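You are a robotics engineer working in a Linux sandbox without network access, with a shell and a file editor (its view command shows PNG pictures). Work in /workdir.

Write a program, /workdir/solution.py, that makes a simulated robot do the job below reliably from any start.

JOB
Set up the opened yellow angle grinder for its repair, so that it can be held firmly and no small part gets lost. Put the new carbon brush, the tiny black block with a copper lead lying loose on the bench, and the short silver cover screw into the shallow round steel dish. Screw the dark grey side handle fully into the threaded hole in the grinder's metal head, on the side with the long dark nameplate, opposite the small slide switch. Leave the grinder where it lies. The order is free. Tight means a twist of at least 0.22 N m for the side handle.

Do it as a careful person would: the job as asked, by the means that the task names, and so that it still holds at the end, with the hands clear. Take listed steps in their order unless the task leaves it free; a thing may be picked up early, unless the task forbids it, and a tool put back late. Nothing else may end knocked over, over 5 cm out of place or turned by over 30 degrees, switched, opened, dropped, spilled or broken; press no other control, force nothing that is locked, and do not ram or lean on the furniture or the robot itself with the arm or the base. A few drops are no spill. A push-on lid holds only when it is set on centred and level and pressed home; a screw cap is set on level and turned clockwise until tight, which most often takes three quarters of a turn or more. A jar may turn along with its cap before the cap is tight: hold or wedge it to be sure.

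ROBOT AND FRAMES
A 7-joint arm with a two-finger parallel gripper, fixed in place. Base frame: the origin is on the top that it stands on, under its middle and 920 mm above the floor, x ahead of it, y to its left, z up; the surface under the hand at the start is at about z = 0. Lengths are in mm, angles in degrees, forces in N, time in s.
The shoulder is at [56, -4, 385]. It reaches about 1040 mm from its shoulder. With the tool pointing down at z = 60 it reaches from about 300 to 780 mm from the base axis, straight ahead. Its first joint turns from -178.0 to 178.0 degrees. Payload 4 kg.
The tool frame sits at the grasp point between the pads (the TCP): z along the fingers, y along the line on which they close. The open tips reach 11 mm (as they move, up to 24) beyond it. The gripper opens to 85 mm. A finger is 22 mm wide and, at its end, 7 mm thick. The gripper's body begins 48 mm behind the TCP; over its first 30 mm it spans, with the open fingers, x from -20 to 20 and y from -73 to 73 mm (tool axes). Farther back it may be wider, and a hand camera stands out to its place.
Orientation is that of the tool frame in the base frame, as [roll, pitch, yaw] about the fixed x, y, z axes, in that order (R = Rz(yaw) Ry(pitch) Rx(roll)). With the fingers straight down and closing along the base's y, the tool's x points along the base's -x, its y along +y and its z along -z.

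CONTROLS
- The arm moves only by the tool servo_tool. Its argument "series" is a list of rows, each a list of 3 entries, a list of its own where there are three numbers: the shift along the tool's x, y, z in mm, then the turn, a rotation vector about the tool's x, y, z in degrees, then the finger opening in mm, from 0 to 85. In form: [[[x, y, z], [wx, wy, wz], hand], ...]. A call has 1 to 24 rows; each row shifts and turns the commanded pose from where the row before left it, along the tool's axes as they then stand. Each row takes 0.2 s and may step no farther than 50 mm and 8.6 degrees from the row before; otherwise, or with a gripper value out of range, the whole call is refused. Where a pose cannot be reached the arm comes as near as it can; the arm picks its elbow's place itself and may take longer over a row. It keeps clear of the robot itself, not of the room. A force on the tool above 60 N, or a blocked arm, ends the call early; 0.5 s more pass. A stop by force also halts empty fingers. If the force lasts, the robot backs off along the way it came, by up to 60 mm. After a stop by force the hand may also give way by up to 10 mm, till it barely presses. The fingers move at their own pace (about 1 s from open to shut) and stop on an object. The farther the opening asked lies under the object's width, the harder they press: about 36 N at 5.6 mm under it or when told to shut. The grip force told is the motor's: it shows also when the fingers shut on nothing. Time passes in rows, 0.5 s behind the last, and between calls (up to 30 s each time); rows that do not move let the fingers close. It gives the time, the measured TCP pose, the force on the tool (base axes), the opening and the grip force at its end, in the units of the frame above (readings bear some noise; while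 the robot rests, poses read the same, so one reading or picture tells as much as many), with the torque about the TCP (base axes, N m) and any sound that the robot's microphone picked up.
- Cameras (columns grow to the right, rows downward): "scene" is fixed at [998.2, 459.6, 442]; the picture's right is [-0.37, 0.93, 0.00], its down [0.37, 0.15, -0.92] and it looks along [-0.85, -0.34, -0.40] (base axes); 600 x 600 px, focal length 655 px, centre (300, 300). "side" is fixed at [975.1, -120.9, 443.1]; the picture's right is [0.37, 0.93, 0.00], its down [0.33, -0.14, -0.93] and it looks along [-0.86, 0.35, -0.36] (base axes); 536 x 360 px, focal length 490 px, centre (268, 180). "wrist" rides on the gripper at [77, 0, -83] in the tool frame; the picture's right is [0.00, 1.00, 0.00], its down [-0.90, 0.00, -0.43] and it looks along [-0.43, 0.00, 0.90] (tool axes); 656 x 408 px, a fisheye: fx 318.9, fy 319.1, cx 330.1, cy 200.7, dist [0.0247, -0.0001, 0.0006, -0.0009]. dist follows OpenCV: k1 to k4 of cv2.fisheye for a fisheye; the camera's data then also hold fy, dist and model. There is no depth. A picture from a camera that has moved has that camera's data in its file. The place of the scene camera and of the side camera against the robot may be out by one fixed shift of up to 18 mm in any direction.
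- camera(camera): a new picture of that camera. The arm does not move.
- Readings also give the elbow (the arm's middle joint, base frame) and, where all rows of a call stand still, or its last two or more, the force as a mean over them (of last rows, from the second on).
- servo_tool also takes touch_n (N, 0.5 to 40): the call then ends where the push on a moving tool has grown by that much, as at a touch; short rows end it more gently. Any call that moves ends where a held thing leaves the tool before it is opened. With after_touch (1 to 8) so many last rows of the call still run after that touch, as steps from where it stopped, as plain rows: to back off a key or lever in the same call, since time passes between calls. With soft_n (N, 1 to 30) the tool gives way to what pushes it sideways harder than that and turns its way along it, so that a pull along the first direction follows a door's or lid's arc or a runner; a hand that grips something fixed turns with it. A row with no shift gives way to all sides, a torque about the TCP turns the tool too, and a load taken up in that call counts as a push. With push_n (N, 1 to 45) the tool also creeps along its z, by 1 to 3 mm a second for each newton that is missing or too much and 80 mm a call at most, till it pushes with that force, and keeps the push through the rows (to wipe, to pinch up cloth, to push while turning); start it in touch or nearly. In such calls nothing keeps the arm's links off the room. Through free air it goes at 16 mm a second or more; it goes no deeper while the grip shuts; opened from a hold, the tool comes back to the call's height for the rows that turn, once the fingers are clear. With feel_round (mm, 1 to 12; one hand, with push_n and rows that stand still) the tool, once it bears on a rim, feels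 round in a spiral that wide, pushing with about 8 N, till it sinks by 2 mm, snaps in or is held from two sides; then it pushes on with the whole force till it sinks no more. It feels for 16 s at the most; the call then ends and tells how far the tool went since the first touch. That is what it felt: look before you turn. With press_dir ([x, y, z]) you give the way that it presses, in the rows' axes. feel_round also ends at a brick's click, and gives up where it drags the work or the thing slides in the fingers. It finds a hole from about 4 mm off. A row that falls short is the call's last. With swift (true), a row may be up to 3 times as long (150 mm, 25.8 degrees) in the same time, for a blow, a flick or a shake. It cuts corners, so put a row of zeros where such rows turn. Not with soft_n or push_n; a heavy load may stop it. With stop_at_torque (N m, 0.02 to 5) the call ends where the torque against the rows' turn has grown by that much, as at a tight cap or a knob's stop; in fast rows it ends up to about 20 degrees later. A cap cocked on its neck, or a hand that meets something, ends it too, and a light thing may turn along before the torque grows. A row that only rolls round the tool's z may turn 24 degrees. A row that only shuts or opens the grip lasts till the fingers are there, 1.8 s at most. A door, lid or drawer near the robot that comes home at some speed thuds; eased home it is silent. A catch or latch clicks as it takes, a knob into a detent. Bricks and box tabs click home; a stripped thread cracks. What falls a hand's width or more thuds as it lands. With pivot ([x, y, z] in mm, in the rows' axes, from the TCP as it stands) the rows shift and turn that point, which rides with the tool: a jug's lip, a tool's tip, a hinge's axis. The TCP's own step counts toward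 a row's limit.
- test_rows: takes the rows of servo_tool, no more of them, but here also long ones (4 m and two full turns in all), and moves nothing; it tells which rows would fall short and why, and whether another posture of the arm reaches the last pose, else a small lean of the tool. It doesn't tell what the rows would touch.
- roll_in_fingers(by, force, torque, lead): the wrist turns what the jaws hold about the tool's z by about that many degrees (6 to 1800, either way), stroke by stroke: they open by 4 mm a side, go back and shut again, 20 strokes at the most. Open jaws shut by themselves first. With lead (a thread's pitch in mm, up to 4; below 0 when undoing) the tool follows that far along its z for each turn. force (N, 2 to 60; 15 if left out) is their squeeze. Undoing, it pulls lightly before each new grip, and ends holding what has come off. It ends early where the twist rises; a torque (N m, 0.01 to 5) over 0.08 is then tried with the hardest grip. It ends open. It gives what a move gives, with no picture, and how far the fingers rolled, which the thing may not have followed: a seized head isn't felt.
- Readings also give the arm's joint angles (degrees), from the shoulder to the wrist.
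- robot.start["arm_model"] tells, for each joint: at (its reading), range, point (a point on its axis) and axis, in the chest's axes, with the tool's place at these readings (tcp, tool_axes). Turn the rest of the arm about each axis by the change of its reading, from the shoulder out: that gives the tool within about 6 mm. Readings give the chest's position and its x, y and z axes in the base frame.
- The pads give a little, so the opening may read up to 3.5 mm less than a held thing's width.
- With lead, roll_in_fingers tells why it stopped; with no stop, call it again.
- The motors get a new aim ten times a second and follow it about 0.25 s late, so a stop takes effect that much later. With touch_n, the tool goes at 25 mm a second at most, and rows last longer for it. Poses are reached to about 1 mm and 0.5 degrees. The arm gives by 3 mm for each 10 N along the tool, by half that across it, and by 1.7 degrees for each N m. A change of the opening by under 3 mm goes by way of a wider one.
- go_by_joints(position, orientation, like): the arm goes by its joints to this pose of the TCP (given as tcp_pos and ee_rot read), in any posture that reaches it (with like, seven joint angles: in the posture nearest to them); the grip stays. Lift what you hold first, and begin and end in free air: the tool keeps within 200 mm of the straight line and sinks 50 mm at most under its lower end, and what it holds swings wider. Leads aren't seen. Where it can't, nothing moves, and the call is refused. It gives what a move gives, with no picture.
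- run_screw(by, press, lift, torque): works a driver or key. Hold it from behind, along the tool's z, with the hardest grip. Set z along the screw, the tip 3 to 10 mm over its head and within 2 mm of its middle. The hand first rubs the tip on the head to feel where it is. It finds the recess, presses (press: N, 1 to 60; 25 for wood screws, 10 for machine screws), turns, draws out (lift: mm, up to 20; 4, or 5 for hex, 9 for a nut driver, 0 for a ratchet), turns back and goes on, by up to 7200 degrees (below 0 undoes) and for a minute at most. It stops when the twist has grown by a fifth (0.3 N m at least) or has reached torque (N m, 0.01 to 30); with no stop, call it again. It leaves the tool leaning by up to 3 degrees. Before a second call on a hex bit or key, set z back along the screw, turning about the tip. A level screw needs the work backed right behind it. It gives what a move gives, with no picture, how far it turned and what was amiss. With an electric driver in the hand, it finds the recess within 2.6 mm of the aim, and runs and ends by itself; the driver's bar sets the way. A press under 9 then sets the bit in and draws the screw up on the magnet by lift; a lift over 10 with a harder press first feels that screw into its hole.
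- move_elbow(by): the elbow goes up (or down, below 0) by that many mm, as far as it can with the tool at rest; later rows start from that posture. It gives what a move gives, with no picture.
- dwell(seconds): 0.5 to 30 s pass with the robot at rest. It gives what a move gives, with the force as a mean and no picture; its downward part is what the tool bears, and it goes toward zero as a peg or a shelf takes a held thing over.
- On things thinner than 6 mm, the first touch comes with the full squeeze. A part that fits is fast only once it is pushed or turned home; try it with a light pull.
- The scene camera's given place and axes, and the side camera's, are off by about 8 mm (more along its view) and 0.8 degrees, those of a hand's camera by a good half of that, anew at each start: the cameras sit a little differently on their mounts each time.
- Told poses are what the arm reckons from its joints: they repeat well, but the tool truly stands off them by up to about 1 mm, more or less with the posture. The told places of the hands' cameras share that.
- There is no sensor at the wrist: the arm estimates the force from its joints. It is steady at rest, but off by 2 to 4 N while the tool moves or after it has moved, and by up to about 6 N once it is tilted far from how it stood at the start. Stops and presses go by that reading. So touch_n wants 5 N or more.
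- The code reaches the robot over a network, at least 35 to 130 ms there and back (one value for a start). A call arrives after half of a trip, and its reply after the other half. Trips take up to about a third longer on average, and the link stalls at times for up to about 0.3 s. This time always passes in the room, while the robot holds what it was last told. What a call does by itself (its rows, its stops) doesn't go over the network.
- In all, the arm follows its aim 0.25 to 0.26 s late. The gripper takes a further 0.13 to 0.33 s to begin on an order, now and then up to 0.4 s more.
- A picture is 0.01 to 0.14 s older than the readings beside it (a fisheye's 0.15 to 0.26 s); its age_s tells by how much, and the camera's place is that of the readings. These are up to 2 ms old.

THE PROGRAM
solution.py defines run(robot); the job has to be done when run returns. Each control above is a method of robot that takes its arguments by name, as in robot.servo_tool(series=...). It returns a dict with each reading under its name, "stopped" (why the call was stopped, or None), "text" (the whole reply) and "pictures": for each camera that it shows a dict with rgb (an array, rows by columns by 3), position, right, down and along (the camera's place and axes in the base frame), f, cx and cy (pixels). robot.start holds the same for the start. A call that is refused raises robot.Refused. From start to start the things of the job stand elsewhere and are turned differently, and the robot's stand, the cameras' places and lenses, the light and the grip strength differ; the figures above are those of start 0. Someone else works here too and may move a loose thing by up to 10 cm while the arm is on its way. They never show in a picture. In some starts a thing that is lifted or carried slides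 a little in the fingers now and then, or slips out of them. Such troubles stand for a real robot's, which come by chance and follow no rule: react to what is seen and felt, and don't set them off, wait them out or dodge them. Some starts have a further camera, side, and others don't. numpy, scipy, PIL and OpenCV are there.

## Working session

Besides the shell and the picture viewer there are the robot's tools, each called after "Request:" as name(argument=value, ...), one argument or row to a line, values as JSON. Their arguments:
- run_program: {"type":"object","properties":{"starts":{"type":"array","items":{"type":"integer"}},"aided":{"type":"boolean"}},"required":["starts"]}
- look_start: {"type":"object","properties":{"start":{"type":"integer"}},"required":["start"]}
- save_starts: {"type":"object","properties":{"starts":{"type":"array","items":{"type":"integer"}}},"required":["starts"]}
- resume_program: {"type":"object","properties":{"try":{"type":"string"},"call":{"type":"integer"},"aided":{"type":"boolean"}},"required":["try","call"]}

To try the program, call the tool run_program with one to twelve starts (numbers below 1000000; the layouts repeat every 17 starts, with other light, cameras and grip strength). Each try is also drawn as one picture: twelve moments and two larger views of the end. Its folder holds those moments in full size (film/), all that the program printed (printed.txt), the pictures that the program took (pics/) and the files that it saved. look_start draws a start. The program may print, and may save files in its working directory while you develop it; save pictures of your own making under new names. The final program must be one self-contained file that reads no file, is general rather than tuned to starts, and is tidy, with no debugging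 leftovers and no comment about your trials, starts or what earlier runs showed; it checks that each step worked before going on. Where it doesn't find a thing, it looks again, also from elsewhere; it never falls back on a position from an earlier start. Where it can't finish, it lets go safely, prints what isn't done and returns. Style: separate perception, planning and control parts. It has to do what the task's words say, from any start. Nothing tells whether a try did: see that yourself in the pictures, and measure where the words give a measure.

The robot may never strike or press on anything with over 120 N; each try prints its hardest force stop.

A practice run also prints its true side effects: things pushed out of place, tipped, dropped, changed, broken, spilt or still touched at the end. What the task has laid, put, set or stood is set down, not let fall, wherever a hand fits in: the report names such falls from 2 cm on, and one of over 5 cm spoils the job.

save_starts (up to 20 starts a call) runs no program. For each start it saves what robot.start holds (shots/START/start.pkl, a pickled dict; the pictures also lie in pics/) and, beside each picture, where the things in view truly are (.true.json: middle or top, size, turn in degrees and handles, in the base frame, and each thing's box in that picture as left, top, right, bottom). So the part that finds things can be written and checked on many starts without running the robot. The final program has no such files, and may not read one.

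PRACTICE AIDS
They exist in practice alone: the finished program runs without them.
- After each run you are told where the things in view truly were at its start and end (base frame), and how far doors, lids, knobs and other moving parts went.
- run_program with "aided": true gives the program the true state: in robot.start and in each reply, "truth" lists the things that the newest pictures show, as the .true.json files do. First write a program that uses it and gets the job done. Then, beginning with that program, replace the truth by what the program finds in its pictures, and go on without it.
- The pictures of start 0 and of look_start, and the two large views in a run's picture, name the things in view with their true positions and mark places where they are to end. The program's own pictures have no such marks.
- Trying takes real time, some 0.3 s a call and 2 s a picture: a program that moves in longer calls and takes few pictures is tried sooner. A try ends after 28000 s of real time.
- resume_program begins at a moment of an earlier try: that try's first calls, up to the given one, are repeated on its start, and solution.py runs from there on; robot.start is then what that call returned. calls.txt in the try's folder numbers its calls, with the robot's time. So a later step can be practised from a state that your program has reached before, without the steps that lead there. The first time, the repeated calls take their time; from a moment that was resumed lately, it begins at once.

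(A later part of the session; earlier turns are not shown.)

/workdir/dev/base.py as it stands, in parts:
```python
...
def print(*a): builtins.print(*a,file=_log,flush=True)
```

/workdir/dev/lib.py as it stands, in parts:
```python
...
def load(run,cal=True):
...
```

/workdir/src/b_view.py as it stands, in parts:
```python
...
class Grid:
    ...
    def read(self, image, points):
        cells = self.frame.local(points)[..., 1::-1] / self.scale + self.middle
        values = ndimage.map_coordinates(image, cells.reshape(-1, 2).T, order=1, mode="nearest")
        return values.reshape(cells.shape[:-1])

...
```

```bash
cd /workdir && cat src/f_arm.py src/g_scout.py
```

```text
# ------------------------------------------------------------ control: the arm


class Arm:
    """Moves in the base frame. It tracks the commanded pose, from which the rows count."""

    def __init__(self, robot):
        self.robot = robot
        self._read(robot.start)
        self.aim, self.opening = self.pose, 85.0
        self.mounts = [self.pose.inverse() @ told_pose(robot.start["pictures"]["wrist"])]
        self.camera = HandCamera(self.mounts[0])

    def _read(self, reply):
        R = Rotation.from_euler("xyz", reply["ee_rot"], degrees=True).as_matrix()
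        self.pose = Pose(np.array(reply["tcp_pos"], float), R)
        self.force = np.array(reply.get("mean force", reply["force"]), float)
        self.torque = np.array(reply["wrist_torque"], float)
        self.width = reply["width"]

    def _rows(self, path):
        """The rows for a path, rounded as the robot rounds them, and where they lead."""
        rows, aim = [], self.aim
        for pose in path:
            shift, rotation = aim.local(pose.p).round(1), rotvec(aim.R.T @ pose.R).round(1)
            rows.append([shift.tolist(), rotation.tolist(), float(self.opening)])
            aim = aim.moved(shift, rotation)
        return rows, aim

    def can_follow(self, path):
        rows, _ = self._rows(path[::-(len(path) // 24 + 1)][::-1])
        return "fall short" not in self.robot.test_rows(series=rows)["text"]

    def follow(self, path, **guards):
        """Go along the path; True if a guard ended the move. Any other stop is a Failure."""
        for first in range(0, len(path), 24):
            rows, aim = self._rows(path[first:first + 24])
            reply = self.robot.servo_tool(series=rows, **guards)
            self._read(reply)
            short = "out of reach" in reply["text"]
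            self.aim = self.pose if short or reply["stopped"] else aim
            if short:
                raise Failure("a pose was out of reach")
            if reply["stopped"] and not guards:
                raise Failure(f"the arm stopped ({reply['stopped']})")
            if reply["stopped"]:
                return True
        return False

    def move(self, goal, step=20, rest=0):
        self.follow(line(self.aim, goal, step) + [goal] * rest)

    def go(self, goal, height=SAFE_HEIGHT, step=40):
        """Through free air to the goal, crossing the bench no lower than that height."""
        self.aim = self.pose
        self.follow(hop(self.aim, goal, height, step) + [goal])

    def rise(self, z):
        if self.aim.p[2] < z:
            self.move(Pose(at_height(self.aim.p, z), self.aim.R))

    def unfold(self, goal):
        """To the goal with the elbow up and the wrist in the middle of its range."""
        self.rise(240)
        try:
            self._read(self.robot.go_by_joints(
                position=goal.p.tolist(), like=[azimuth(goal.p), 10, 0, 105, 0, 45, 0],
                orientation=Rotation.from_matrix(goal.R).as_euler("xyz", degrees=True).tolist()))
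        except self.robot.Refused:
            self.go(goal)
        self.aim = self.pose

    def lower(self, z, force=5, step=4):
        """Straight down to that height, or to a touch before it; True at a touch."""
        start = self.aim
        path = line(start, Pose(at_height(start.p, z), start.R), step)
        touched = self.follow(path, touch_n=force)
        if touched:
            self.aim = Pose(at_height(start.p, self.pose.p[2]), start.R)
        return touched

    def set_fingers(self, opening):
        self.opening = opening
        self.follow([self.aim])

    def look(self):
        picture = self.robot.camera(camera="wrist")["pictures"]["wrist"]
        self.mounts.append(self.pose.inverse() @ told_pose(picture))
        self.camera.told_mount = Pose(
            np.mean([mount.p for mount in self.mounts], 0),
            Rotation.from_matrix([mount.R for mount in self.mounts]).mean().as_matrix())
        DEBUG.shot(self, picture)
        return View(picture, self.camera, self.width)

    def look_from(self, pose, height=SAFE_HEIGHT):
        self.go(pose, height)
        return self.look()


# ------------------------------------------------ control: looking for things


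class Scout:
    """Takes the camera to where things are, and keeps their last known places."""

    def __init__(self, arm):
        self.arm, self.camera = arm, arm.camera
        self.collar = self.dish = self.handle = None
        self.overview = self._survey(430)
        spot = barest_spot(self.overview, [around_base(a, 430) for a in range(-60, 61, 5)])
        close = self._circle(spot)
        self.camera.bench_warmth = np.median(
            [warmth(Plan(view, lying(spot, 0), 120, 3).log) for view in close])
        self.overview += close
        if not calibrate(self.camera, self.overview, spot):
            raise Failure("the hand camera could not be calibrated")
        self.bench = BenchMap(self.overview, spot, 330)

    @property
    def obstacles(self):
        return Obstacles(self.collar, self.dish, self.handle)

    def _survey(self, radius):
        poses = survey_poses(radius)
        if azimuth(self.arm.pose.p) > 0:
            poses.reverse()
        self.arm.unfold(poses[0])
        return [self.arm.look_from(pose) for pose in poses]

    def _circle(self, spot):
        return [self.arm.look_from(pose) for pose in circling_poses(self.camera, spot)]

    def _guesses(self, last, detect, least):
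        """The last known place, then what the overview shows, then what new overviews show."""
        if last is not None:
            yield last
        for radius in (None, 380, 560):
            views = self.overview if radius is None else self._survey(radius)
            found = sorted(map(detect, views), key=lambda pair: -pair[0])
            DEBUG("guesses", detect.__name__, np.array([score for score, _ in found]))
            yield from (guess for score, guess in found[:3] if score > least)

    def locate_dish(self):
        for guess in self._guesses(self.dish, find_dish, 0.3):
            score, dish = find_dish(self.arm.look_from(looking_down(self.camera, guess, 270)))
            DEBUG("dish", score, dish)
            if score > 0.4:
                self.dish = dish
                return
        raise NotFound("the dish was not found")

    def count_in_dish(self):
        self.locate_dish()
        pose = looking_down(self.camera, self.dish, 225)
        views = [self.arm.look_from(pose.moved([0, y, 0]), 0) for y in (-35, 35)]
        return len(things_in_dish(views, self.dish))

    def locate_grinder(self):
        for guess in self._guesses(self.collar, find_grinder, 0):
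            for _ in range(3):
                across = azimuth(guess.p) + wrap(heading(guess.axis) + 90 - azimuth(guess.p), 180)
                view = self.arm.look_from(
                    looking_down(self.camera, guess.point([-30, 0, 0]), 290, across))
                rough = find_grinder(view)[1]
                guess = rough and refine_grinder(view, rough)
                if guess is None:
                    break
                DEBUG("grinder", guess.p, heading(guess.axis))
                if apart(guess.point([-30, 0, 0]), view.pose.p) < 15:
                    self.collar, self.switch_side = guess, switch_side(view, guess)
                    return
        raise NotFound("the grinder was not found")

    def locate_hole(self):
        """The threaded hole on the nameplate's side, with x pointing into it."""
        for out, up in (65, 115), (85, 130):
            self.locate_grinder()
            for side in (-self.switch_side, self.switch_side):
                guess = self.collar.moved(HOLE_FROM_COLLAR * [1, side, 1], [0, 0, -90 * side])
                first, second = hole_viewpoints(self.camera, guess, out, up, 33, (-35, 35))
                views = [self.arm.look_from(first), self.arm.look_from(second, 0)]
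                if min(nameplate_length(view, self.collar, side) for view in views) < 45:
                    continue
                hole, contrast = find_hole(views, guess, (5, 6, 4))
                DEBUG("hole", hole.p, guess.local(hole.p), contrast)
                if contrast > 0.25:
                    return hole
                break
        raise NotFound("the threaded hole was not found")

    def locate_handle(self):
        for guess in self._guesses(self.handle, find_handle, 0.3):
            for _ in range(2):
                view = self.arm.look_from(looking_down(self.camera, guess.p, 260))
                before, (score, guess) = guess, find_handle(view, find_handle(view)[1])
                DEBUG("handle", score, guess.p, heading(guess.axis))
                if score > 0.45 and apart(before.p, guess.p) < 40:
                    self.handle = guess
                    return
        raise NotFound("the side handle was not found")

    def _bench_maps(self, near):
        """The map at hand, or a new one round the given place; then maps of the whole bench."""
        if near is None:
            yield self.bench
        centre = self.bench.frame.p if near is None else near
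        others = [around_base(a, radius) for a, radius in product(range(-30, 76, 35), (360, 560))]
        for spot in [centre] + sorted(others, key=lambda spot: apart(spot, centre)):
            views = self._circle(spot)
            if len(views) > 2:
                self.bench = BenchMap(views, spot, 220)
                yield self.bench

    def locate_part(self, kind, near):
        def ruled_out(spot):
            return self.obstacles.cover(spot) or apart(spot, self.dish) < DISH_RIM_RADIUS

        for bench in self._bench_maps(near):
            sighting = find_part(kind, bench, ruled_out)
            if sighting:
                return sighting
        raise NotFound(f"the {kind.name} was not found")
```

```bash
cd /workdir && cat src/h_job.py dev/debug.py dev/lib.py dev/build.py
```

```text
# ------------------------------------------------------------ control: the job


def touch_down(arm, z):
    """Lower the hand gently till it touches at about that height."""
    for _ in range(3):
        if arm.pose.p[2] > z + 7:
            arm.lower(z + 6, 8)
    if arm.pose.p[2] > z + 8:
        raise Failure("something is in the way of the fingers")
    for _ in range(2):
        if not arm.lower(z - 6, step=1.2):
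            raise Failure("nothing was felt under the fingers")
        if arm.pose.p[2] < z + 2.5:
            return


def withdraw(arm, opening):
    """Let go, rise, and open wide so that the camera has a free view."""
    arm.set_fingers(opening)
    arm.rise(SAFE_HEIGHT)
    arm.set_fingers(85)


class Stowing:
    """Puts one small part into the dish."""

    def __init__(self, arm, scout, kind, side):
        self.arm, self.scout, self.kind, self.side = arm, scout, kind, side
        self.title = f"putting the {kind.name} into the dish"
        self.taken_at = self.last_place = self.count_before = None

    @property
    def holding(self):
        return self.arm.opening == 0 and self.arm.width > self.kind.widths[0]

    def attempt(self):
        count = self.scout.count_in_dish()
        if self.count_before is None:
            self.count_before = count
        if count <= self.count_before:
            self._pick()
            self._place()
            if self.scout.count_in_dish() <= self.count_before:
                raise Failure("it is not seen in the dish")

    def recover(self):
        if self.holding:
            self.arm.go(self.taken_at.shifted(30 * UP))
            self.arm.lower(self.taken_at.p[2])
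        if self.arm.opening == 0:
            self.last_place = self.arm.pose.p
        withdraw(self.arm, max(self.arm.opening, self.arm.width + 8) if self.arm.opening < 77 else 85)

    def _pick(self):
        arm, scout = self.arm, self.scout
        sighting = scout.locate_part(self.kind, self.last_place)
        self.last_place = sighting.pose.p
        pinch = pinch_pose(sighting.pose, scout.bench, scout.obstacles)
        DEBUG("pinch", sighting.pose.p, heading(sighting.pose.axis), heading(pinch.axis))
        arm.opening = PINCH_OPENING
        arm.go(pinch.shifted(45 * UP))
        if not still_lies(self.kind, sighting, arm.look()):
            raise Failure("it was gone when the hand came")
        touch_down(arm, TIP_REACH)
        DEBUG("touched", arm.pose.p)
        arm.move(arm.aim.shifted(2 * UP))
        self.taken_at = arm.aim
        arm.set_fingers(0)
        DEBUG("gripped", arm.width, arm.pose.p, arm.force)
        if not self.holding or arm.width > self.kind.widths[1]:
            arm.set_fingers(PINCH_OPENING)
            raise Failure("the fingers missed it")

    def _place(self):
        arm, scout = self.arm, self.scout
        for _ in range(4):
            goal = over_dish(scout.dish, self.side)
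            arm.go(goal, scout.obstacles.carrying_height(arm.pose, goal), step=25)
            if not self.holding:
                raise Failure("it slipped out of the fingers")
            score, dish = find_dish(arm.look())
            DEBUG("overdish", score, dish, arm.width)
            if score < 0.4:
                scout.locate_dish()
            elif apart(dish, scout.dish) > 8:
                scout.dish = dish
            else:
                touch_down(arm, self.taken_at.p[2] + DISH_FLOOR_HEIGHT)
                DEBUG("set", arm.pose.p)
                arm.move(arm.aim.shifted(UP))
                self.last_place = dish
                return withdraw(arm, arm.width + 10)
        raise Failure("the dish did not stay in place")


class Mounting:
    """Screws the side handle into the grinder's head."""

    title = "screwing in the side handle"
    PITCH = 1.25
    PECKS = ((0, 0), (0, 0.8), (0, -0.8), (0.8, 0), (-0.8, 0), (0, 1.6), (0, -1.6),
             (0.9, 1), (-0.9, -1), (-0.9, 1), (0.9, -1), (0, 2.4), (0, -2.4))

    def __init__(self, arm, scout):
        self.arm, self.scout = arm, scout
        self.hole = self.held = self.taken_at = None
        self.depth, self.roll, self.swing = -np.inf, 0.0, (0, 0)
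        self.threaded = False

    @property
    def holding(self):
        return self.arm.opening == 0 and self.arm.width > 5

    def attempt(self):
        if self.threaded:
            self._return_to_handle()
        else:
            self.hole = self.scout.locate_hole()
            self._pick()
            self._enter()
            self._start_thread()
        self._tighten()
        self._let_go()

    def recover(self):
        arm = self.arm
        if self.threaded:
            return self._let_go()
        if self.holding:
            if self.depth > -15:
                self._roll_to(0)
                self._slide_to(-15)
            arm.go(self.taken_at.shifted(50 * UP), step=25)
            arm.lower(self.taken_at.p[2] - 4)
        elif arm.opening == 0:
            self.scout.handle = lying(at_height(arm.pose.p, HANDLE_RADIUS), heading(arm.pose.axis))
        self.depth, self.roll = -np.inf, 0.0
        withdraw(arm, max(arm.opening, HANDLE_OPENING))

    def _pick(self):
        arm, scout = self.arm, self.scout
        scout.locate_handle()
        grip = handle_grip(scout.handle)
        arm.opening = HANDLE_OPENING + 10
        arm.go(grip.shifted(60 * UP))
        score, handle = find_handle(arm.look(), scout.handle)
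        DEBUG("hover", score, handle.p, heading(handle.axis))
        if score < 0.3 or apart(handle.p, scout.handle.p) > 8:
            raise Failure("the handle was gone when the hand came")
        arm.opening = HANDLE_OPENING
        if arm.lower(grip.p[2], 8) and arm.lower(grip.p[2], 8):
            raise Failure("something is in the way of the fingers")
        self.taken_at = grip
        self.held = grip.inverse() @ scout.handle
        arm.set_fingers(0)
        DEBUG("gripped", arm.width, arm.pose.p - grip.p, arm.force)
        if not 25 < arm.width < 36:
            arm.set_fingers(HANDLE_OPENING)
            raise Failure("the fingers missed the handle")

    def _aim(self):
        """Measure the hole and the handle in the same posture, so that the errors cancel."""
        arm = self.arm
        views = [arm.look_from(pose, 0) for pose in self._viewpoints()]
        hole, contrast = find_hole(views, self.hole, (5, 6, 2.5))
        DEBUG("aim", hole.p, self.hole.local(hole.p), contrast)
        if contrast < 0.25:
            raise Failure("the hole was lost from sight")
        handle, fit = views[-1].tool @ self.held, 1
        held = views[-1].tool.inverse() @ handle
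        DEBUG("held", fit, self.held.local(held.p), self.held.local(held.point([STUD_TIP, 0, 0])), rotvec(self.held.R.T @ held.R))
        if fit < 0.5 or np.linalg.norm(rotvec(self.held.R.T @ held.R)) > 10:
            raise Failure("the handle has shifted too far in the fingers")
        self.hole, self.held = hole, held

    def _viewpoints(self):
        return hole_viewpoints(self.arm.camera, self.hole, 28, 102, 12, (-40, 40, 0))

    def _enter(self):
        """Slide the stud into the hole as far as the thread."""
        self.arm.go(self._viewpoints()[0], step=25)
        for count, (y, z) in enumerate(self.PECKS):
            if not self.holding:
                raise Failure("the handle slipped out of the fingers")
            if count % 3 == 0:
                self._aim()
                seen = self.hole
            self.hole = seen.moved([0, y, z])
            self._slide_to(-9)
            stop = self._push(13)
            DEBUG("peck", y, z, stop)
            if stop > 5:
                return
            self._slide_to(-12)
            self.hole = seen
        raise Failure("the stud did not go into the hole")

    def _tool(self):
        return stud_at(self.hole, self.held, self.depth, self.roll)

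    def _slide_to(self, depth):
        self.depth = depth
        self.arm.move(self._tool(), step=4)

    def _resistance(self):
        """The push against the stud, from the force reading and from the arm's give."""
        lag = (self.arm.aim.p - self.arm.pose.p) @ self.hole.axis
        return 1.5 * lag - self.arm.force @ self.hole.axis

    def _push(self, limit):
        """Inch forward till the stud bears on something, and tell how deep that is."""
        arm, felt = self.arm, []
        while self.depth < limit:
            if self.depth < -2:
                tip = self.hole.local((arm.pose @ self.held).point([STUD_TIP, 0, 0]))
                arm.aim = arm.aim.shifted(self.hole.R @ (tip * [0, 0.5, 0.5]))
            self.depth += 1
            arm.move(self._tool(), rest=2)
            felt.append(self._resistance())
            DEBUG("  push", self.depth, felt[-1], self.hole.local((arm.pose @ self.held).point([STUD_TIP, 0, 0])), arm.force @ self.hole.R)
            if len(felt) > 3 and felt[-1] > np.median(felt[1:7]) + 3.5:
                break
        return self.depth

    def _roll_to(self, roll):
        """Swing the hand about the stud; with the fingers shut it follows the thread."""
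        lead = self.PITCH / 360 * (self.threaded and self.arm.opening == 0)
        by = roll - self.roll
        path = [stud_at(self.hole, self.held, self.depth + lead * by * t, self.roll + by * t)
                for t in shares(0, abs(by), 1)]
        self.depth, self.roll = self.depth + lead * by, roll
        self.arm.follow(path)

    def _widest_swing(self, sign):
        for angle in (45, 35, 25, 15):
            if self.arm.can_follow([stud_at(self.hole, self.held, self.depth, sign * roll)
                                    for roll in range(5, angle + 6, 5)]):
                return sign * angle
        return 0

    def _start_thread(self):
        """Turn the stud under a light push, till the grinder comes along at a light pull."""
        self._slide_to(self.depth - 5)
        self.swing = self._widest_swing(-1), self._widest_swing(1)
        DEBUG("swing", self.swing)
        if self.swing[1] - self.swing[0] < 30:
            raise Failure("the arm can't swing about the hole")
        for _ in range(3):
            self._roll_to(self.swing[0])
            pushed = self._push(14)
            self._roll_to(self.swing[1])
            self._slide_to(pushed - 2.5)
            before = self.arm.look()
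            self._slide_to(pushed - 6)
            came_out = -advance_seen(before, self.arm.look(), self.hole.moved(rotation=[self.roll, 0, 0]))
            DEBUG("pull", pushed, came_out, self.arm.force @ self.hole.R)
            if came_out < 1.5:
                self.threaded = True
                return self._slide_to(pushed - 2)
        raise Failure("the thread did not take")

    def _twist(self):
        """The twist against the turn, from the torque reading and from the arm's give."""
        lag = rotvec(self.arm.aim.R @ self.arm.pose.R.T) @ self.hole.axis
        return (lag / 1.7 - self.arm.torque @ self.hole.axis) / 2

    def _tighten(self):
        arm, twists = self.arm, []
        for stroke in range(int(2200 / (self.swing[1] - self.swing[0]))):
            arm.set_fingers(HANDLE_OPENING)
            self._roll_to(self.swing[0])
            arm.set_fingers(0)
            if not 25 < arm.width < 36:
                raise Failure("the fingers missed the handle")
            while self.roll < self.swing[1]:
                self._roll_to(min(self.roll + 15, self.swing[1]))
                twists.append(self._twist())
                if len(twists) > 1 and min(twists[-2:]) > min(np.median(twists), 0.25) + 0.4:
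                    DEBUG("tight", stroke, np.array(twists[-8:]), np.median(twists))
                    return
            DEBUG("stroke", stroke, np.array(twists[-6:]), arm.force @ self.hole.R)
        raise NotFound("the handle did not come tight")

    def _return_to_handle(self):
        old = self.scout.collar
        self.scout.locate_grinder()
        self.hole = self.scout.collar @ old.inverse() @ self.hole
        self.arm.go(self._tool().shifted(50 * UP))
        if self.arm.lower(self._tool().p[2], 8):
            raise Failure("something is in the way of the fingers")

    def _let_go(self):
        self.arm.set_fingers(max(self.arm.opening, HANDLE_OPENING + 10))
        if self.roll:
            self._roll_to(0)
        DEBUG.look(self.arm)
        withdraw(self.arm, self.arm.opening)


def persevere(step, attempts=6):
    """Try a step till it is done. Returns None, or the reason why it isn't."""
    for _ in range(attempts):
        try:
            return step.attempt()
        except Failure as failure:
            reason = failure
        DEBUG("FAILED", step.title, reason)
        try:
            step.recover()
        except Failure as failure:
            DEBUG("RECOVERY FAILED", failure)
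            step.recover()
        if isinstance(reason, NotFound):
            break
    return reason


def run(robot):
    arm = Arm(robot)
    try:
        scout = Scout(arm)
        scout.locate_grinder()
        scout.locate_handle()
        for step in (Stowing(arm, scout, Brush, -1), Stowing(arm, scout, Screw, 1),
                     Mounting(arm, scout)):
            reason = persevere(step)
            print(f"Not done: {step.title} ({reason})." if reason else f"Done: {step.title}.")
    except (Failure, robot.Refused) as failure:
        print(f"The rest of the job is not done: {failure}.")


import pickle, sys, traceback
np.set_printoptions(precision=2, suppress=True, linewidth=200)
class _Debug:
    def __init__(s): s.f=open('log.txt','w');s.shots=[];s.n=0;s.t=0;s.T={};s.truth=None;s.q=None;s.arm=None
    def __call__(s,*a):
        if a: print(f'[{s.n} {s.t:.0f}s #{len(s.shots)-1}]',*[round(float(x),2) if isinstance(x,(float,np.floating)) else x for x in a],file=s.f,flush=True)
    def look(s,arm): arm.look()
    def shot(s,arm,pic):
        f=sys._getframe(1)
        while f.f_code.co_name in('look','look_from','<listcomp>'): f=f.f_back
        s.arm=arm
        s.shots.append(dict(tag=f.f_code.co_name,p=arm.pose.p,R=arm.pose.R,pic=pic,truth=s.truth,width=arm.width,q=s.q,cal=arm.camera.error.copy(),warm=arm.camera.bench_warmth))
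    def see(s,r):
        s.t=r.get('time_s',s.t);s.q=r.get('joint angles',s.q);s.truth=r.get('truth',s.truth)
        for t in r.get('truth') or []:
            if 'yaw' in t:
                o=s.T.get(t['name'])
                if o is None: s.T[t['name']]=t
                elif np.linalg.norm(np.subtract(o['centre'],t['centre']))>2.5 and t['name'] in ('new carbon brush','cover screw','side handle','angle grinder','steel parts dish') and (s.arm is None or s.arm.opening>0 or apart(t['centre'],s.arm.pose.p)>30 and t['centre'][2]<45):
                    s('TRUTH',t['name'],t['centre'],t['yaw'],t['tilt']);s.T[t['name']]=t
DEBUG=_Debug()
class _Proxy:
    def __init__(s,r): s.r=r;s.start=r.start;s.Refused=r.Refused;DEBUG.see(r.start)
    def __getattr__(s,name):
        def call(**k):
            DEBUG.n+=1;r=getattr(s.r,name)(**k);DEBUG.see(r)
            ex=[l for l in r['text'].split('\n') if l.split(':')[0] not in ('time_s','tcp_pos','ee_rot','force','wrist_torque','width','grasp_force','joint angles','elbow',"joints allow a turn about the tool's z of",'chest position','chest axes','mean force') and 'as much as was asked' not in l and 'every row' not in l]
            if ex and name!='camera': DEBUG('>>',name,[e[:160] for e in ex],r.get('tcp_pos'),r.get('width'))
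            return r
        return call
_run=run
def run(robot):
    try: _run(_Proxy(robot))
    except Exception: DEBUG(traceback.format_exc());raise
    finally: DEBUG('END');pickle.dump(DEBUG.shots,open('shots.pkl','wb'))
import glob,pickle,sys,time,os
import numpy as np
np.set_printoptions(precision=2,suppress=True,linewidth=200)
def DEBUG(*a):
    if VERB[0] and a: print('   ',*[round(float(x),3) if isinstance(x,(float,np.floating)) else x for x in a])
VERB=[True]
for f in sorted(glob.glob('/workdir/src/*.py')): exec(compile(open(f).read(),f,'exec'))
def load(run,cal=True):
    S=pickle.load(open(run+'/shots.pkl','rb'))
    S=[s for s in S if 'dist' in s['pic']]
    ms=[Pose(s['p'],s['R']).inverse()@told_pose(s['pic']) for s in S]
    cam=HandCamera(Pose(np.mean([m.p for m in ms],0),Rotation.from_matrix([m.R for m in ms]).mean().as_matrix()))
    for s in S:
        s['v']=View(s['pic'],cam,s['width']);s['T']={t['name']:t for t in s['truth'] or []}
    if cal:
        if os.path.exists(run+'/cal.npy'): cam.error=np.load(run+'/cal.npy')
        elif 'cal' in S[-1]: cam.error=S[-1]['cal']
        else:
            calibrate(cam,[s['v'] for s in S if s['tag']=='calib'],np.array([400,270,0.]));np.save(run+'/cal.npy',cam.error)
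    cam.bench_warmth=S[-1].get('warm') or np.median(np.concatenate([warmth(s['v'].log)[s['v'].clear>0][::7] for s in S[:4]]))
    return S,cam
def rgb(log,g=.75): return (255*(np.clip(np.exp(log)-8,0,255)/255)**g).astype(np.uint8)[...,::-1].copy()
def sheet(ims,nc,sz=None,name='dev/m.png'):
    if sz: ims=[cv2.resize(i,(sz,int(sz*i.shape[0]/i.shape[1])),interpolation=cv2.INTER_CUBIC if sz>i.shape[1] else cv2.INTER_AREA) for i in ims]
    ims=[i if i.ndim==3 else np.dstack([i]*3) for i in ims]
    while len(ims)%nc: ims.append(ims[0]*0)
    cv2.imwrite(name,np.vstack([np.hstack(ims[i:i+nc]) for i in range(0,len(ims),nc)]))
import glob,sys,re
s=''.join(open(f).read() for f in sorted(glob.glob('/workdir/src/*.py')))
if 'final' in sys.argv: s=''.join(l for l in s.splitlines(True) if not l.lstrip().startswith('DEBUG'))
else:
    for x in sys.argv[1:]: s+='\n\n'+open(x).read()
    s+=open('/workdir/dev/debug.py').read()
compile(s,'solution.py','exec');open('/workdir/solution.py','w').write(s);print(len(s.splitlines()),'lines')
```

```bash
cd /workdir && ls runs/012_start1 runs/012_start14 && grep -v -E "carbon brush \[|cover screw \[" runs/012_start14/log.txt | cut -c1-200 | tail -90
```

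```text
runs/012_start1:
calls.txt
film
film.png
log.txt
pics
printed.txt
shots.pkl
solution.py

runs/012_start14:
calls.txt
film
film.png
log.txt
pics
printed.txt
shots.pkl
solution.py
[199 398s #78] FAILED putting the cover screw into the dish the fingers can't get at it
[204 406s #79] dish 0.73 [370.98 537.43   0.  ]
[208 410s #81] sharp [-8.4  24.8   3.12] [21.6   0.    1.79] [ 22.   -56.8    1.58] [-12.8  -59.6    1.41]
[295 607s #122] FAILED putting the cover screw into the dish the cover screw was not found
[300 615s #123] grinder [514.37  61.86  50.  ] -134.47
[305 625s #125] hole [512.99  12.63  57.1 ] [ 1.   0.8 -0.9] 0.62
[308 632s #126] handle 0.82 [376.82 133.08  21.  ] -44.5
[310 636s #127] hover 0.75 [376.29 133.61  21.  ] -44.5
[312 642s #127] gripped 31.6 [-1.05 -0.88  0.2 ] [-0.29  0.39  2.32]
[320 656s #130] aim [513.49  12.    58.3 ] [-0.8  0.1  1.2] 0.65
[320 656s #130] held 1 [-0.  0. -0.] [59.  0. -0.] [-0.  0.  0.]
[322 659s #130]   push -8 1.94 [-8.86 -0.36 -0.01] [-0.72  0.56  0.13]
[323 660s #130]   push -7 0.68 [-7.02 -0.38 -0.21] [-0.69 -0.24  0.31]
[324 661s #130]   push -6 0.58 [-5.81  0.39  0.79] [-0.91  1.39  0.26]
[325 662s #130]   push -5 -0.34 [-4.89  0.31  0.49] [0.14 1.55 0.41]
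[326 664s #130]   push -4 -0.73 [-3.91 -0.12  0.09] [0.5  1.36 0.15]
[327 665s #130]   push -3 -0.12 [-2.92 -0.13 -0.21] [-0.03  1.22 -0.02]
[328 666s #130]   push -2 -0.16 [-1.79 -0.28 -0.41] [-0.19  1.96  0.4 ]
[329 667s #130]   push -1 0.05 [-0.94 -0.43 -0.11] [-0.14  1.22  0.49]
[330 668s #130]   push 0 -0.26 [ 0.26 -0.51 -0.51] [-0.1   1.42  0.14]
[331 669s #130]   push 1 1.29 [ 0.33 -0.44 -0.61] [-0.38  1.8   0.61]
[332 671s #130]   push 2 0.65 [ 1.68 -0.24  0.09] [-0.22  1.41  0.45]
[333 672s #130]   push 3 3.35 [ 2.03 -0.07 -0.21] [-1.92  1.64 -0.06]
[334 673s #130]   push 4 4.9 [ 2.74 -0.21  0.29] [-3.    1.72  0.54]
[334 673s #130] peck 0 0 4
[337 676s #130]   push -8 2.13 [-8.22 -0.29  0.39] [-1.76  1.1  -0.31]
[338 678s #130]   push -7 1.59 [-7.09 -0.45 -0.21] [-1.47  2.02  0.3 ]
[339 679s #130]   push -6 1.01 [-5.88  0.46 -0.21] [-1.21  1.66  0.36]
[340 680s #130]   push -5 0.24 [-5.03  0.45  0.59] [-0.21  1.24  1.02]
[341 681s #130]   push -4 0.02 [-4.12  0.09  0.19] [0.11 1.   0.94]
[342 682s #130]   push -3 -0.39 [-2.84 -0.06 -0.11] [0.17 1.31 1.03]
[343 683s #130]   push -2 0.95 [-2.07 -0.42 -0.31] [-0.8   1.15  0.34]
[344 684s #130]   push -1 0.8 [-0.94 -0.43 -0.41] [-0.97  1.17 -0.1 ]
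[345 686s #130]   push 0 -0.2 [-0.02 -0.51 -0.01] [0.19 0.59 0.19]
[346 687s #130]   push 1 0.78 [ 0.83 -0.8  -0.21] [-0.53  1.02  0.75]
[347 688s #130]   push 2 1.8 [ 1.75 -0.03 -0.41] [-1.41  0.41  1.09]
[348 689s #130]   push 3 4.44 [2.39 0.   0.09] [-3.47  0.88  0.54]
[348 689s #130] peck 0 0.8 3
[351 692s #130]   push -8 0.57 [-7.93  0.13 -0.21] [-0.63  0.77 -0.28]
[352 693s #130]   push -7 -0.02 [-6.73 -0.1  -0.51] [-0.33  1.34  0.23]
[353 694s #130]   push -6 -0.06 [-5.46 -0.39 -0.21] [-0.77  1.58  0.57]
[354 696s #130]   push -5 0.41 [-5.03  0.45  0.59] [-0.38  1.56  0.4 ]
[355 697s #130]   push -4 1.37 [-4.19  0.16  0.29] [-1.14  1.81  0.23]
[356 698s #130]   push -3 1.45 [-3.06 -0.13 -0.21] [-1.31  1.71  0.02]
[357 699s #130]   push -2 2.05 [-2.35 -0.28 -0.21] [-1.48  2.16  0.54]
[358 700s #130]   push -1 1.75 [-1.43  0.21  0.09] [-1.18  0.41 -0.1 ]
[359 701s #130]   push 0 1.38 [-0.44  0.2  -0.11] [-0.77  0.97  0.07]
[360 703s #130]   push 1 0.18 [ 0.55  0.05 -0.51] [0.48 0.54 0.71]
[361 704s #130]   push 2 0.92 [ 1.4  -0.24  0.59] [0.   0.77 0.5 ]
[362 705s #130]   push 3 2.48 [ 2.45 -0.18 -0.02] [-1.62  0.59  0.6 ]
[363 706s #130]   push 4 0.28 [ 3.81  0.44 -0.31] [-0.06  0.76  0.15]
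[364 707s #130]   push 5 1.38 [ 4.78  0.26 -0.12] [-1.11  1.23 -1.1 ]
[365 708s #130]   push 6 1.45 [ 5.92 -0.14 -0.31] [-1.31  0.95  0.26]
[366 710s #130]   push 7 1.97 [ 6.98 -0.22 -0.41] [-1.9   1.65 -0.73]
[367 711s #130]   push 8 1.1 [ 8.25  0.02 -0.12] [-1.55  1.73 -1.04]
[368 712s #130]   push 9 3.23 [ 8.53 -0.41 -0.12] [-2.58  1.25  0.38]
[369 713s #130]   push 10 6.27 [ 8.59 -0.06 -0.23] [-4.2   0.34  0.35]
[369 713s #130] peck 0 -0.8 10
[372 714s #130] swing (-45, 45)
[374 717s #130]   push 6.0 0.91 [ 6.2   0.32 -0.14] [-1.21  1.06 -0.31]
[375 718s #130]   push 7.0 1.57 [6.77 0.32 0.06] [-1.19  1.02 -0.56]
[376 719s #130]   push 8.0 0.88 [ 8.17 -0.26 -0.04] [-1.08  1.18 -0.34]
[377 720s #130]   push 9.0 2.17 [ 8.52 -0.19 -0.25] [-1.37  1.71  0.18]
[378 721s #130]   push 10.0 4.71 [8.44 0.19 0.34] [-2.44  1.04 -0.14]
[379 723s #130]   push 11.0 6.56 [ 8.86 -0.1   0.44] [-3.38  1.11 -0.19]
[380 726s #130] TRUTH angle grinder [558.0, 103.0, 39.0] 133.0 99
[384 727s #132] pull 11.0 2.75 [2.29 3.23 1.7 ]
[386 731s #132]   push 6.0 0.61 [5.48 0.12 0.22] [0.24 1.98 0.1 ]
[387 732s #132]   push 7.0 2.12 [6.06 0.37 0.02] [-0.75  2.38  0.38]
[388 734s #132]   push 8.0 2.61 [ 7.69  0.42 -0.18] [-2.15  2.45  0.67]
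[389 735s #132]   push 9.0 2.32 [ 8.68  0.41 -0.07] [-1.81  1.81  0.56]
[390 736s #132]   push 10.0 2.6 [9.39 0.83 0.22] [-1.63  1.63  0.22]
[391 737s #132]   push 11.0 2.68 [10.44  0.5   0.22] [-1.77  1.76  0.86]
[392 738s #132]   push 12.0 5.37 [10.57  0.52  0.32] [-3.28  2.16  0.27]
[393 739s #132]   push 13.0 7.48 [10.64  0.59  0.41] [-3.97  2.5   0.88]
[397 744s #133] TRUTH angle grinder [556.0, 105.0, 39.0] 133.0 99
[398 744s #134] pull 13.0 0.5 [0.72 1.55 0.8 ]
[400 746s #134] >> servo_tool ['heard: thud'] [554.1, -22.2, 61.9] 49.6
[402 751s #134] FAILED screwing in the side handle the fingers missed the handle
[411 765s #136] grinder [511.93  64.33  50.  ] -136.6
[417 781s #136] FAILED screwing in the side handle the fingers missed the handle
[426 796s #138] grinder [511.68  63.87  50.  ] -136.53
[432 812s #138] FAILED screwing in the side handle the fingers missed the handle
[441 827s #140] grinder [512.14  64.16  50.  ] -136.42
[447 843s #140] FAILED screwing in the side handle the fingers missed the handle
[456 858s #142] grinder [512.03  64.22  50.  ] -136.46
[462 874s #142] FAILED screwing in the side handle the fingers missed the handle
[471 889s #144] grinder [512.15  64.14  50.  ] -136.45
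[477 905s #144] FAILED screwing in the side handle the fingers missed the handle
[483 912s #145] END
```

```bash
cd /workdir && cat dev/mont.py dev/crop.py; python3 -c "
exec(open('dev/lib.py').read())
for r in ('012_start1','012_start14'):
    S,c=load('runs/'+r); print(r,[(i,s['tag']) for i,s in enumerate(S) if s['tag'] not in('_circle','_survey')][-22:])
"
```

```text
import sys,pickle,cv2,numpy as np
S=pickle.load(open(sys.argv[1]+'/shots.pkl','rb'));idx=eval(sys.argv[2]);nc=int(sys.argv[3]) if len(sys.argv)>3 else 3
sc=float(sys.argv[4]) if len(sys.argv)>4 else 1
ims=[]
for i in idx:
    im=S[i]['pic']['rgb'][...,::-1].copy()
    if im.shape[:2]!=(408,656):
        k=min(408/im.shape[0],656/im.shape[1]);im=cv2.resize(im,None,fx=k,fy=k);o=np.zeros((408,656,3),np.uint8);o[:im.shape[0],:im.shape[1]]=im[:408,:656];im=o
    im=cv2.resize(im,None,fx=sc,fy=sc,interpolation=cv2.INTER_CUBIC if sc>1 else cv2.INTER_AREA)
    cv2.putText(im,f"{i} {S[i]['tag']}",(5,20),0,.6,(0,255,0),2);ims.append(im)
while len(ims)%nc: ims.append(ims[0]*0)
cv2.imwrite('dev/m.png',np.vstack([np.hstack(ims[i:i+nc]) for i in range(0,len(ims),nc)]))
import sys,pickle,cv2,numpy as np
# crop.py run "[(i,cx,cy,half),...]" ncol size
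S=pickle.load(open(sys.argv[1]+'/shots.pkl','rb'));idx=eval(sys.argv[2]);nc=int(sys.argv[3]);sz=int(sys.argv[4])
ims=[]
for i,x,y,h in idx:
    im=cv2.getRectSubPix(S[i]['pic']['rgb'][...,::-1].copy(),(2*h,2*h),(x-.5,y-.5))
    im=cv2.resize(im,(sz,sz),interpolation=cv2.INTER_CUBIC)
    im=(255*(im/255.)**.75).astype(np.uint8)
    cv2.putText(im,f"{i} {S[i]['tag']}",(5,20),0,.5,(0,255,0),1);ims.append(im)
while len(ims)%nc: ims.append(ims[0]*0)
cv2.imwrite('dev/m.png',np.vstack([np.hstack(ims[i:i+nc]) for i in range(0,len(ims),nc)]))
012_start1 [(123, 'count_in_dish'), (124, 'locate_grinder'), (125, 'locate_hole'), (126, 'locate_hole'), (127, 'locate_handle'), (128, '_pick'), (129, '_aim'), (130, '_aim'), (131, '_aim'), (132, '_start_thread'), (133, '_start_thread'), (134, '_let_go'), (135, 'locate_grinder'), (136, '_let_go'), (137, 'locate_grinder'), (138, '_let_go'), (139, 'locate_grinder'), (140, '_let_go'), (141, 'locate_grinder'), (142, '_let_go'), (143, 'locate_grinder'), (144, '_let_go')]
012_start14 [(124, 'locate_hole'), (125, 'locate_hole'), (126, 'locate_handle'), (127, '_pick'), (128, '_aim'), (129, '_aim'), (130, '_aim'), (131, '_start_thread'), (132, '_start_thread'), (133, '_start_thread'), (134, '_start_thread'), (135, '_let_go'), (136, 'locate_grinder'), (137, '_let_go'), (138, 'locate_grinder'), (139, '_let_go'), (140, 'locate_grinder'), (141, '_let_go'), (142, 'locate_grinder'), (143, '_let_go'), (144, 'locate_grinder'), (145, '_let_go')]
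```

```bash
cd /workdir && python3 -c "
exec(open('dev/lib.py').read())
for r,idx in (('012_start1',range(127,135)),('012_start14',range(126,136))):
    S,c=load('runs/'+r)
    for i in idx:
        s=S[i];print(r,i,s['tag'],s['p'],[(k,{a:b for a,b in t.items() if a in('centre','yaw','tilt')}) for k,t in s['T'].items() if k in('side handle','angle grinder')])
print(S[130]['T']['side handle']);print(S[130]['T']['angle grinder']);print(S[130]['T'].keys())
"; for r in 004 005 006 007; do echo == $r; wc -l runs/${r}_start0/log.txt; done; cut -c1-190 runs/006_start0/log.txt | head -60
```

```text
012_start1 127 locate_handle [355.5 104.3 175.8] [('side handle', {'centre': [340.0, 98.0, 21.0], 'yaw': 45.0, 'tilt': 90}), ('angle grinder', {'centre': [521.0, 70.0, 39.0], 'yaw': 135.0, 'tilt': 99})]
012_start1 128 _pick [335.8 101.2  86.5] [('side handle', {'centre': [340.0, 98.0, 21.0], 'yaw': 45.0, 'tilt': 90}), ('angle grinder', {'centre': [521.0, 70.0, 39.0], 'yaw': 135.0, 'tilt': 99})]
012_start1 129 _aim [565.1 -53.2  60.7] [('side handle', {'centre': [563.0, -52.0, 51.0], 'yaw': -67.0, 'tilt': 102}), ('angle grinder', {'centre': [521.0, 70.0, 39.0], 'yaw': 135.0, 'tilt': 99})]
012_start1 130 _aim [ 509.  -110.7   59.6] [('side handle', {'centre': [508.0, -109.0, 50.0], 'yaw': -66.0, 'tilt': 101}), ('angle grinder', {'centre': [521.0, 70.0, 39.0], 'yaw': 135.0, 'tilt': 99})]
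012_start1 131 _aim [537.7 -82.3  59.6] [('side handle', {'centre': [536.0, -81.0, 50.0], 'yaw': -66.0, 'tilt': 101}), ('angle grinder', {'centre': [521.0, 70.0, 39.0], 'yaw': 135.0, 'tilt': 99})]
012_start1 132 _start_thread [521.6 -60.5  62.5] [('side handle', {'centre': [515.0, -64.0, 56.0], 'yaw': 28.0, 'tilt': 98}), ('angle grinder', {'centre': [522.0, 68.0, 39.0], 'yaw': 132.0, 'tilt': 99})]
012_start1 133 _start_thread [523.8 -61.9  62.1] [('side handle', {'centre': [517.0, -65.0, 55.0], 'yaw': 28.0, 'tilt': 98}), ('angle grinder', {'centre': [522.0, 67.0, 39.0], 'yaw': 132.0, 'tilt': 99})]
012_start1 134 _let_go [518.1 -63.2  64.4] [('angle grinder', {'centre': [522.0, 67.0, 39.0], 'yaw': 132.0, 'tilt': 99})]
012_start14 126 locate_handle [357.6 122.9 162.4] [('side handle', {'centre': [376.0, 133.0, 21.0], 'yaw': 45.0, 'tilt': 90}), ('angle grinder', {'centre': [556.0, 105.0, 39.0], 'yaw': 135.0, 'tilt': 99})]
012_start14 127 _pick [372.9 136.1  86.7] [('side handle', {'centre': [376.0, 133.0, 21.0], 'yaw': 45.0, 'tilt': 90}), ('angle grinder', {'centre': [556.0, 105.0, 39.0], 'yaw': 135.0, 'tilt': 99})]
012_start14 128 _aim [605.1 -19.2  56.5] [('side handle', {'centre': [602.0, -17.0, 46.0], 'yaw': -82.0, 'tilt': 97}), ('angle grinder', {'centre': [556.0, 105.0, 39.0], 'yaw': 135.0, 'tilt': 99})]
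012_start14 129 _aim [548.5 -76.1  55.9] [('side handle', {'centre': [546.0, -74.0, 45.0], 'yaw': -83.0, 'tilt': 96}), ('angle grinder', {'centre': [556.0, 105.0, 39.0], 'yaw': 135.0, 'tilt': 99})]
012_start14 130 _aim [577.3 -47.4  56.5] [('side handle', {'centre': [575.0, -45.0, 46.0], 'yaw': -83.0, 'tilt': 96}), ('angle grinder', {'centre': [556.0, 105.0, 39.0], 'yaw': 135.0, 'tilt': 99})]
012_start14 131 _start_thread [554.2 -24.4  61.1] [('side handle', {'centre': [546.0, -27.0, 54.0], 'yaw': 36.0, 'tilt': 95}), ('angle grinder', {'centre': [558.0, 103.0, 39.0], 'yaw': 133.0, 'tilt': 99})]
012_start14 132 _start_thread [556.5 -26.5  61.6] [('side handle', {'centre': [548.0, -29.0, 54.0], 'yaw': 36.0, 'tilt': 95}), ('angle grinder', {'centre': [558.0, 103.0, 39.0], 'yaw': 133.0, 'tilt': 99})]
012_start14 133 _start_thread [552.8 -22.2  61.9] [('side handle', {'centre': [545.0, -25.0, 55.0], 'yaw': 39.0, 'tilt': 92}), ('angle grinder', {'centre': [558.0, 104.0, 39.0], 'yaw': 133.0, 'tilt': 99})]
012_start14 134 _start_thread [556.9 -25.4  62.2] [('side handle', {'centre': [549.0, -28.0, 55.0], 'yaw': 39.0, 'tilt': 93}), ('angle grinder', {'centre': [556.0, 105.0, 39.0], 'yaw': 133.0, 'tilt': 99})]
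012_start14 135 _let_go [552.  -25.1  64. ] [('angle grinder', {'centre': [556.0, 106.0, 39.0], 'yaw': 133.0, 'tilt': 99})]
{'name': 'side handle', 'centre': [575.0, -45.0, 46.0], 'size': [42.0, 42.0, 118.0], 'yaw': -83.0, 'tilt': 96, 'foot_top_z': [17.0, 75.0]}
{'name': 'angle grinder', 'centre': [556.0, 105.0, 39.0], 'size': [76.0, 66.0, 279.0], 'yaw': 135.0, 'tilt': 99, 'foot_top_z': [-15.0, 93.0]}
dict_keys(['new carbon brush', 'steel parts dish', 'side handle thread', 'side handle', 'guard clamp lever', 'spindle lock button', 'worn grinding disc', 'disc guard', 'angle grinder', 'grinder switch', 'solder spool', 'upper brush spring', 'worn carbon brush', 'tape lock slider', 'tape hook', 'solder offcut'])
== 004
== 005
30 runs/005_start0/log.txt
== 006
29 runs/006_start0/log.txt
== 007
31 runs/007_start0/log.txt
   >> ['taken']
resume t 44.6 e [ 0.01  0.34 -1.04] [ 0.02 -0.01  0.16] F [-1.7  0.  -1.9] T [-0.11 -0.21 -0.08] w 31.6 35.6 q [-52  71 -56  98  52  45 116] 
       0 [([518.0, -64.0, 58.0], -135.0, 90), ([474.0, -21.0, 58.0], 44.0, 89)]
66 t 46.4 e [-0.22  0.27 -0.44] [ 0.02 -0.01  0.16] F [-1.2   0.07 -1.8 ] T [-0.14 -0.18 -0.13] w 31.6 35.6 q [-52  71 -56  98  51  45 116] 
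       1 [([518.0, -64.0, 58.0], -135.0, 90), ([474.0, -21.0, 58.0], 44.0, 89)]
65 t 48.2 e [-0.3   0.2  -0.94] [ 0.12 -0.01  0.28] F [-2.05  1.48 -1.3 ] T [-0.13 -0.28  0.02] w 31.6 35.7 q [-52  71 -56  98  52  45 116] 
       2 [([517.0, -63.0, 58.0], -135.0, 90), ([474.0, -21.0, 58.0], 44.0, 89)]
64 t 50.1 e [-0.52  0.13 -1.04] [ 0.12 -0.01  0.38] F [-2.12  1.84 -0.8 ] T [-0.13 -0.17  0.05] w 31.6 36.1 q [-52  71 -56  98  52  45 116] 
       3 [([517.0, -62.0, 58.0], -135.0, 90), ([474.0, -21.0, 58.0], 44.0, 89)]
back t 53.5 e [-0.59 -0.35 -0.82] [ 0.06 -0.21  0.15] F [-1.27  2.12 -1.9 ] T [-0.42 -0.33 -0.22] w 31.6 35.6 q [-79  95 -69 103  52  36 146] 
       4 [([517.0, -62.0, 58.0], -135.0, 90), ([474.0, -21.0, 58.0], 44.0, 89)]
turn-31 t 56.1 e [-0.04  0.12 -0.53] [-0.06  0.16  0.15] F [-0.57  0.14  0.2 ] T [ 0.12 -0.05 -0.1 ] w 31.6 35.9 q [-65  78 -61 103  53  36 127] 
       5 [([516.0, -62.0, 58.0], -135.0, 90), ([474.0, -21.0, 58.0], 44.0, 89)]
turn-12 t 58.8 e [ 0.23  0.72 -0.6 ] [-0.04  0.03  0.06] F [ 0.85  1.56 -2.7 ] T [-0.34  0.17 -0.15] w 31.6 35.2 q [-50  70 -55  97  51  47 115] 
       6 [([515.0, -62.0, 58.0], -135.0, 90), ([474.0, -21.0, 58.0], 44.0, 89)]
turn7 t 61.4 e [0.56 0.5  0.04] [0.14 0.01 0.01] F [-0.85  1.41 -2.4 ] T [-0.09 -0.23 -0.14] w 31.6 35.9 q [-34  68 -48  86  48  64 108] 
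       7 [([515.0, -61.0, 59.0], 46.0, 90), ([474.0, -21.0, 58.0], 44.0, 89)]
turn26 t 64.0 e [ 0.4   0.43 -0.22] [-0.1  -0.02  0.1 ] F [-0.57  0.42 -2.1 ] T [-0.07 -0.07 -0.1 ] w 31.6 36.1 q [-20  73 -41  70  46  83 105] 
       8 [([515.0, -61.0, 59.0], 45.0, 90), ([474.0, -21.0, 58.0], 44.0, 89)]
turn45 t 66.6 e [ 0.74  0.64 -0.52] [0.19 0.13 0.27] F [-0.35  0.35 -0.7 ] T [-0.13  0.04  0.17] w 31.6 35.8 q [ -8  83 -34  49  46 103 107] 
       9 [([515.0, -60.0, 58.0], 46.0, 90), ([474.0, -21.0, 58.0], 44.0, 89)]
pull t 68.5 e [0.75 0.71 0.18] [0.19 0.13 0.27] F [-0.14 -0.42 -1.  ] T [-0.04  0.16  0.11] w 31.6 35.7 q [ -8  83 -33  49  46 104 107] 
       10 [([516.0, -62.0, 59.0], 46.0, 90), ([474.0, -21.0, 58.0], 44.0, 89)]
pull t 70.3 e [ 1.05  0.49 -0.52] [0.19 0.13 0.27] F [ 0.28 -0.42 -1.7 ] T [0.03 0.2  0.21] w 31.6 36.1 q [ -8  83 -33  48  46 104 108] 
       11 [([517.0, -62.0, 58.0], 46.0, 90), ([474.0, -21.0, 58.0], 44.0, 89)]
pull t 72.1 e [ 0.86  0.49 -0.12] [0.19 0.13 0.27] F [ 0.28 -0.42 -1.9 ] T [0.03 0.11 0.1 ] w 31.6 35.7 q [ -8  83 -33  48  46 104 108] 
       12 [([518.0, -63.0, 59.0], 46.0, 90), ([474.0, -21.0, 58.0], 44.0, 89)]
pull t 73.9 e [ 0.94  0.49 -0.12] [0.19 0.13 0.37] F [ 0.21  0.35 -1.3 ] T [ 0.2  -0.03  0.  ] w 31.6 35.6 q [ -7  83 -33  48  46 104 108] 
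       13 [([519.0, -64.0, 58.0], 46.0, 90), ([474.0, -21.0, 58.0], 44.0, 89)]wc: runs/004_start0/log.txt: No such file or directory
```

```bash
cd /workdir && rm -f dev/m.png && python3 dev/mont.py runs/012_start14 "[130,131,132,133,134,135]" 2 1
```

```text
(no output)
```

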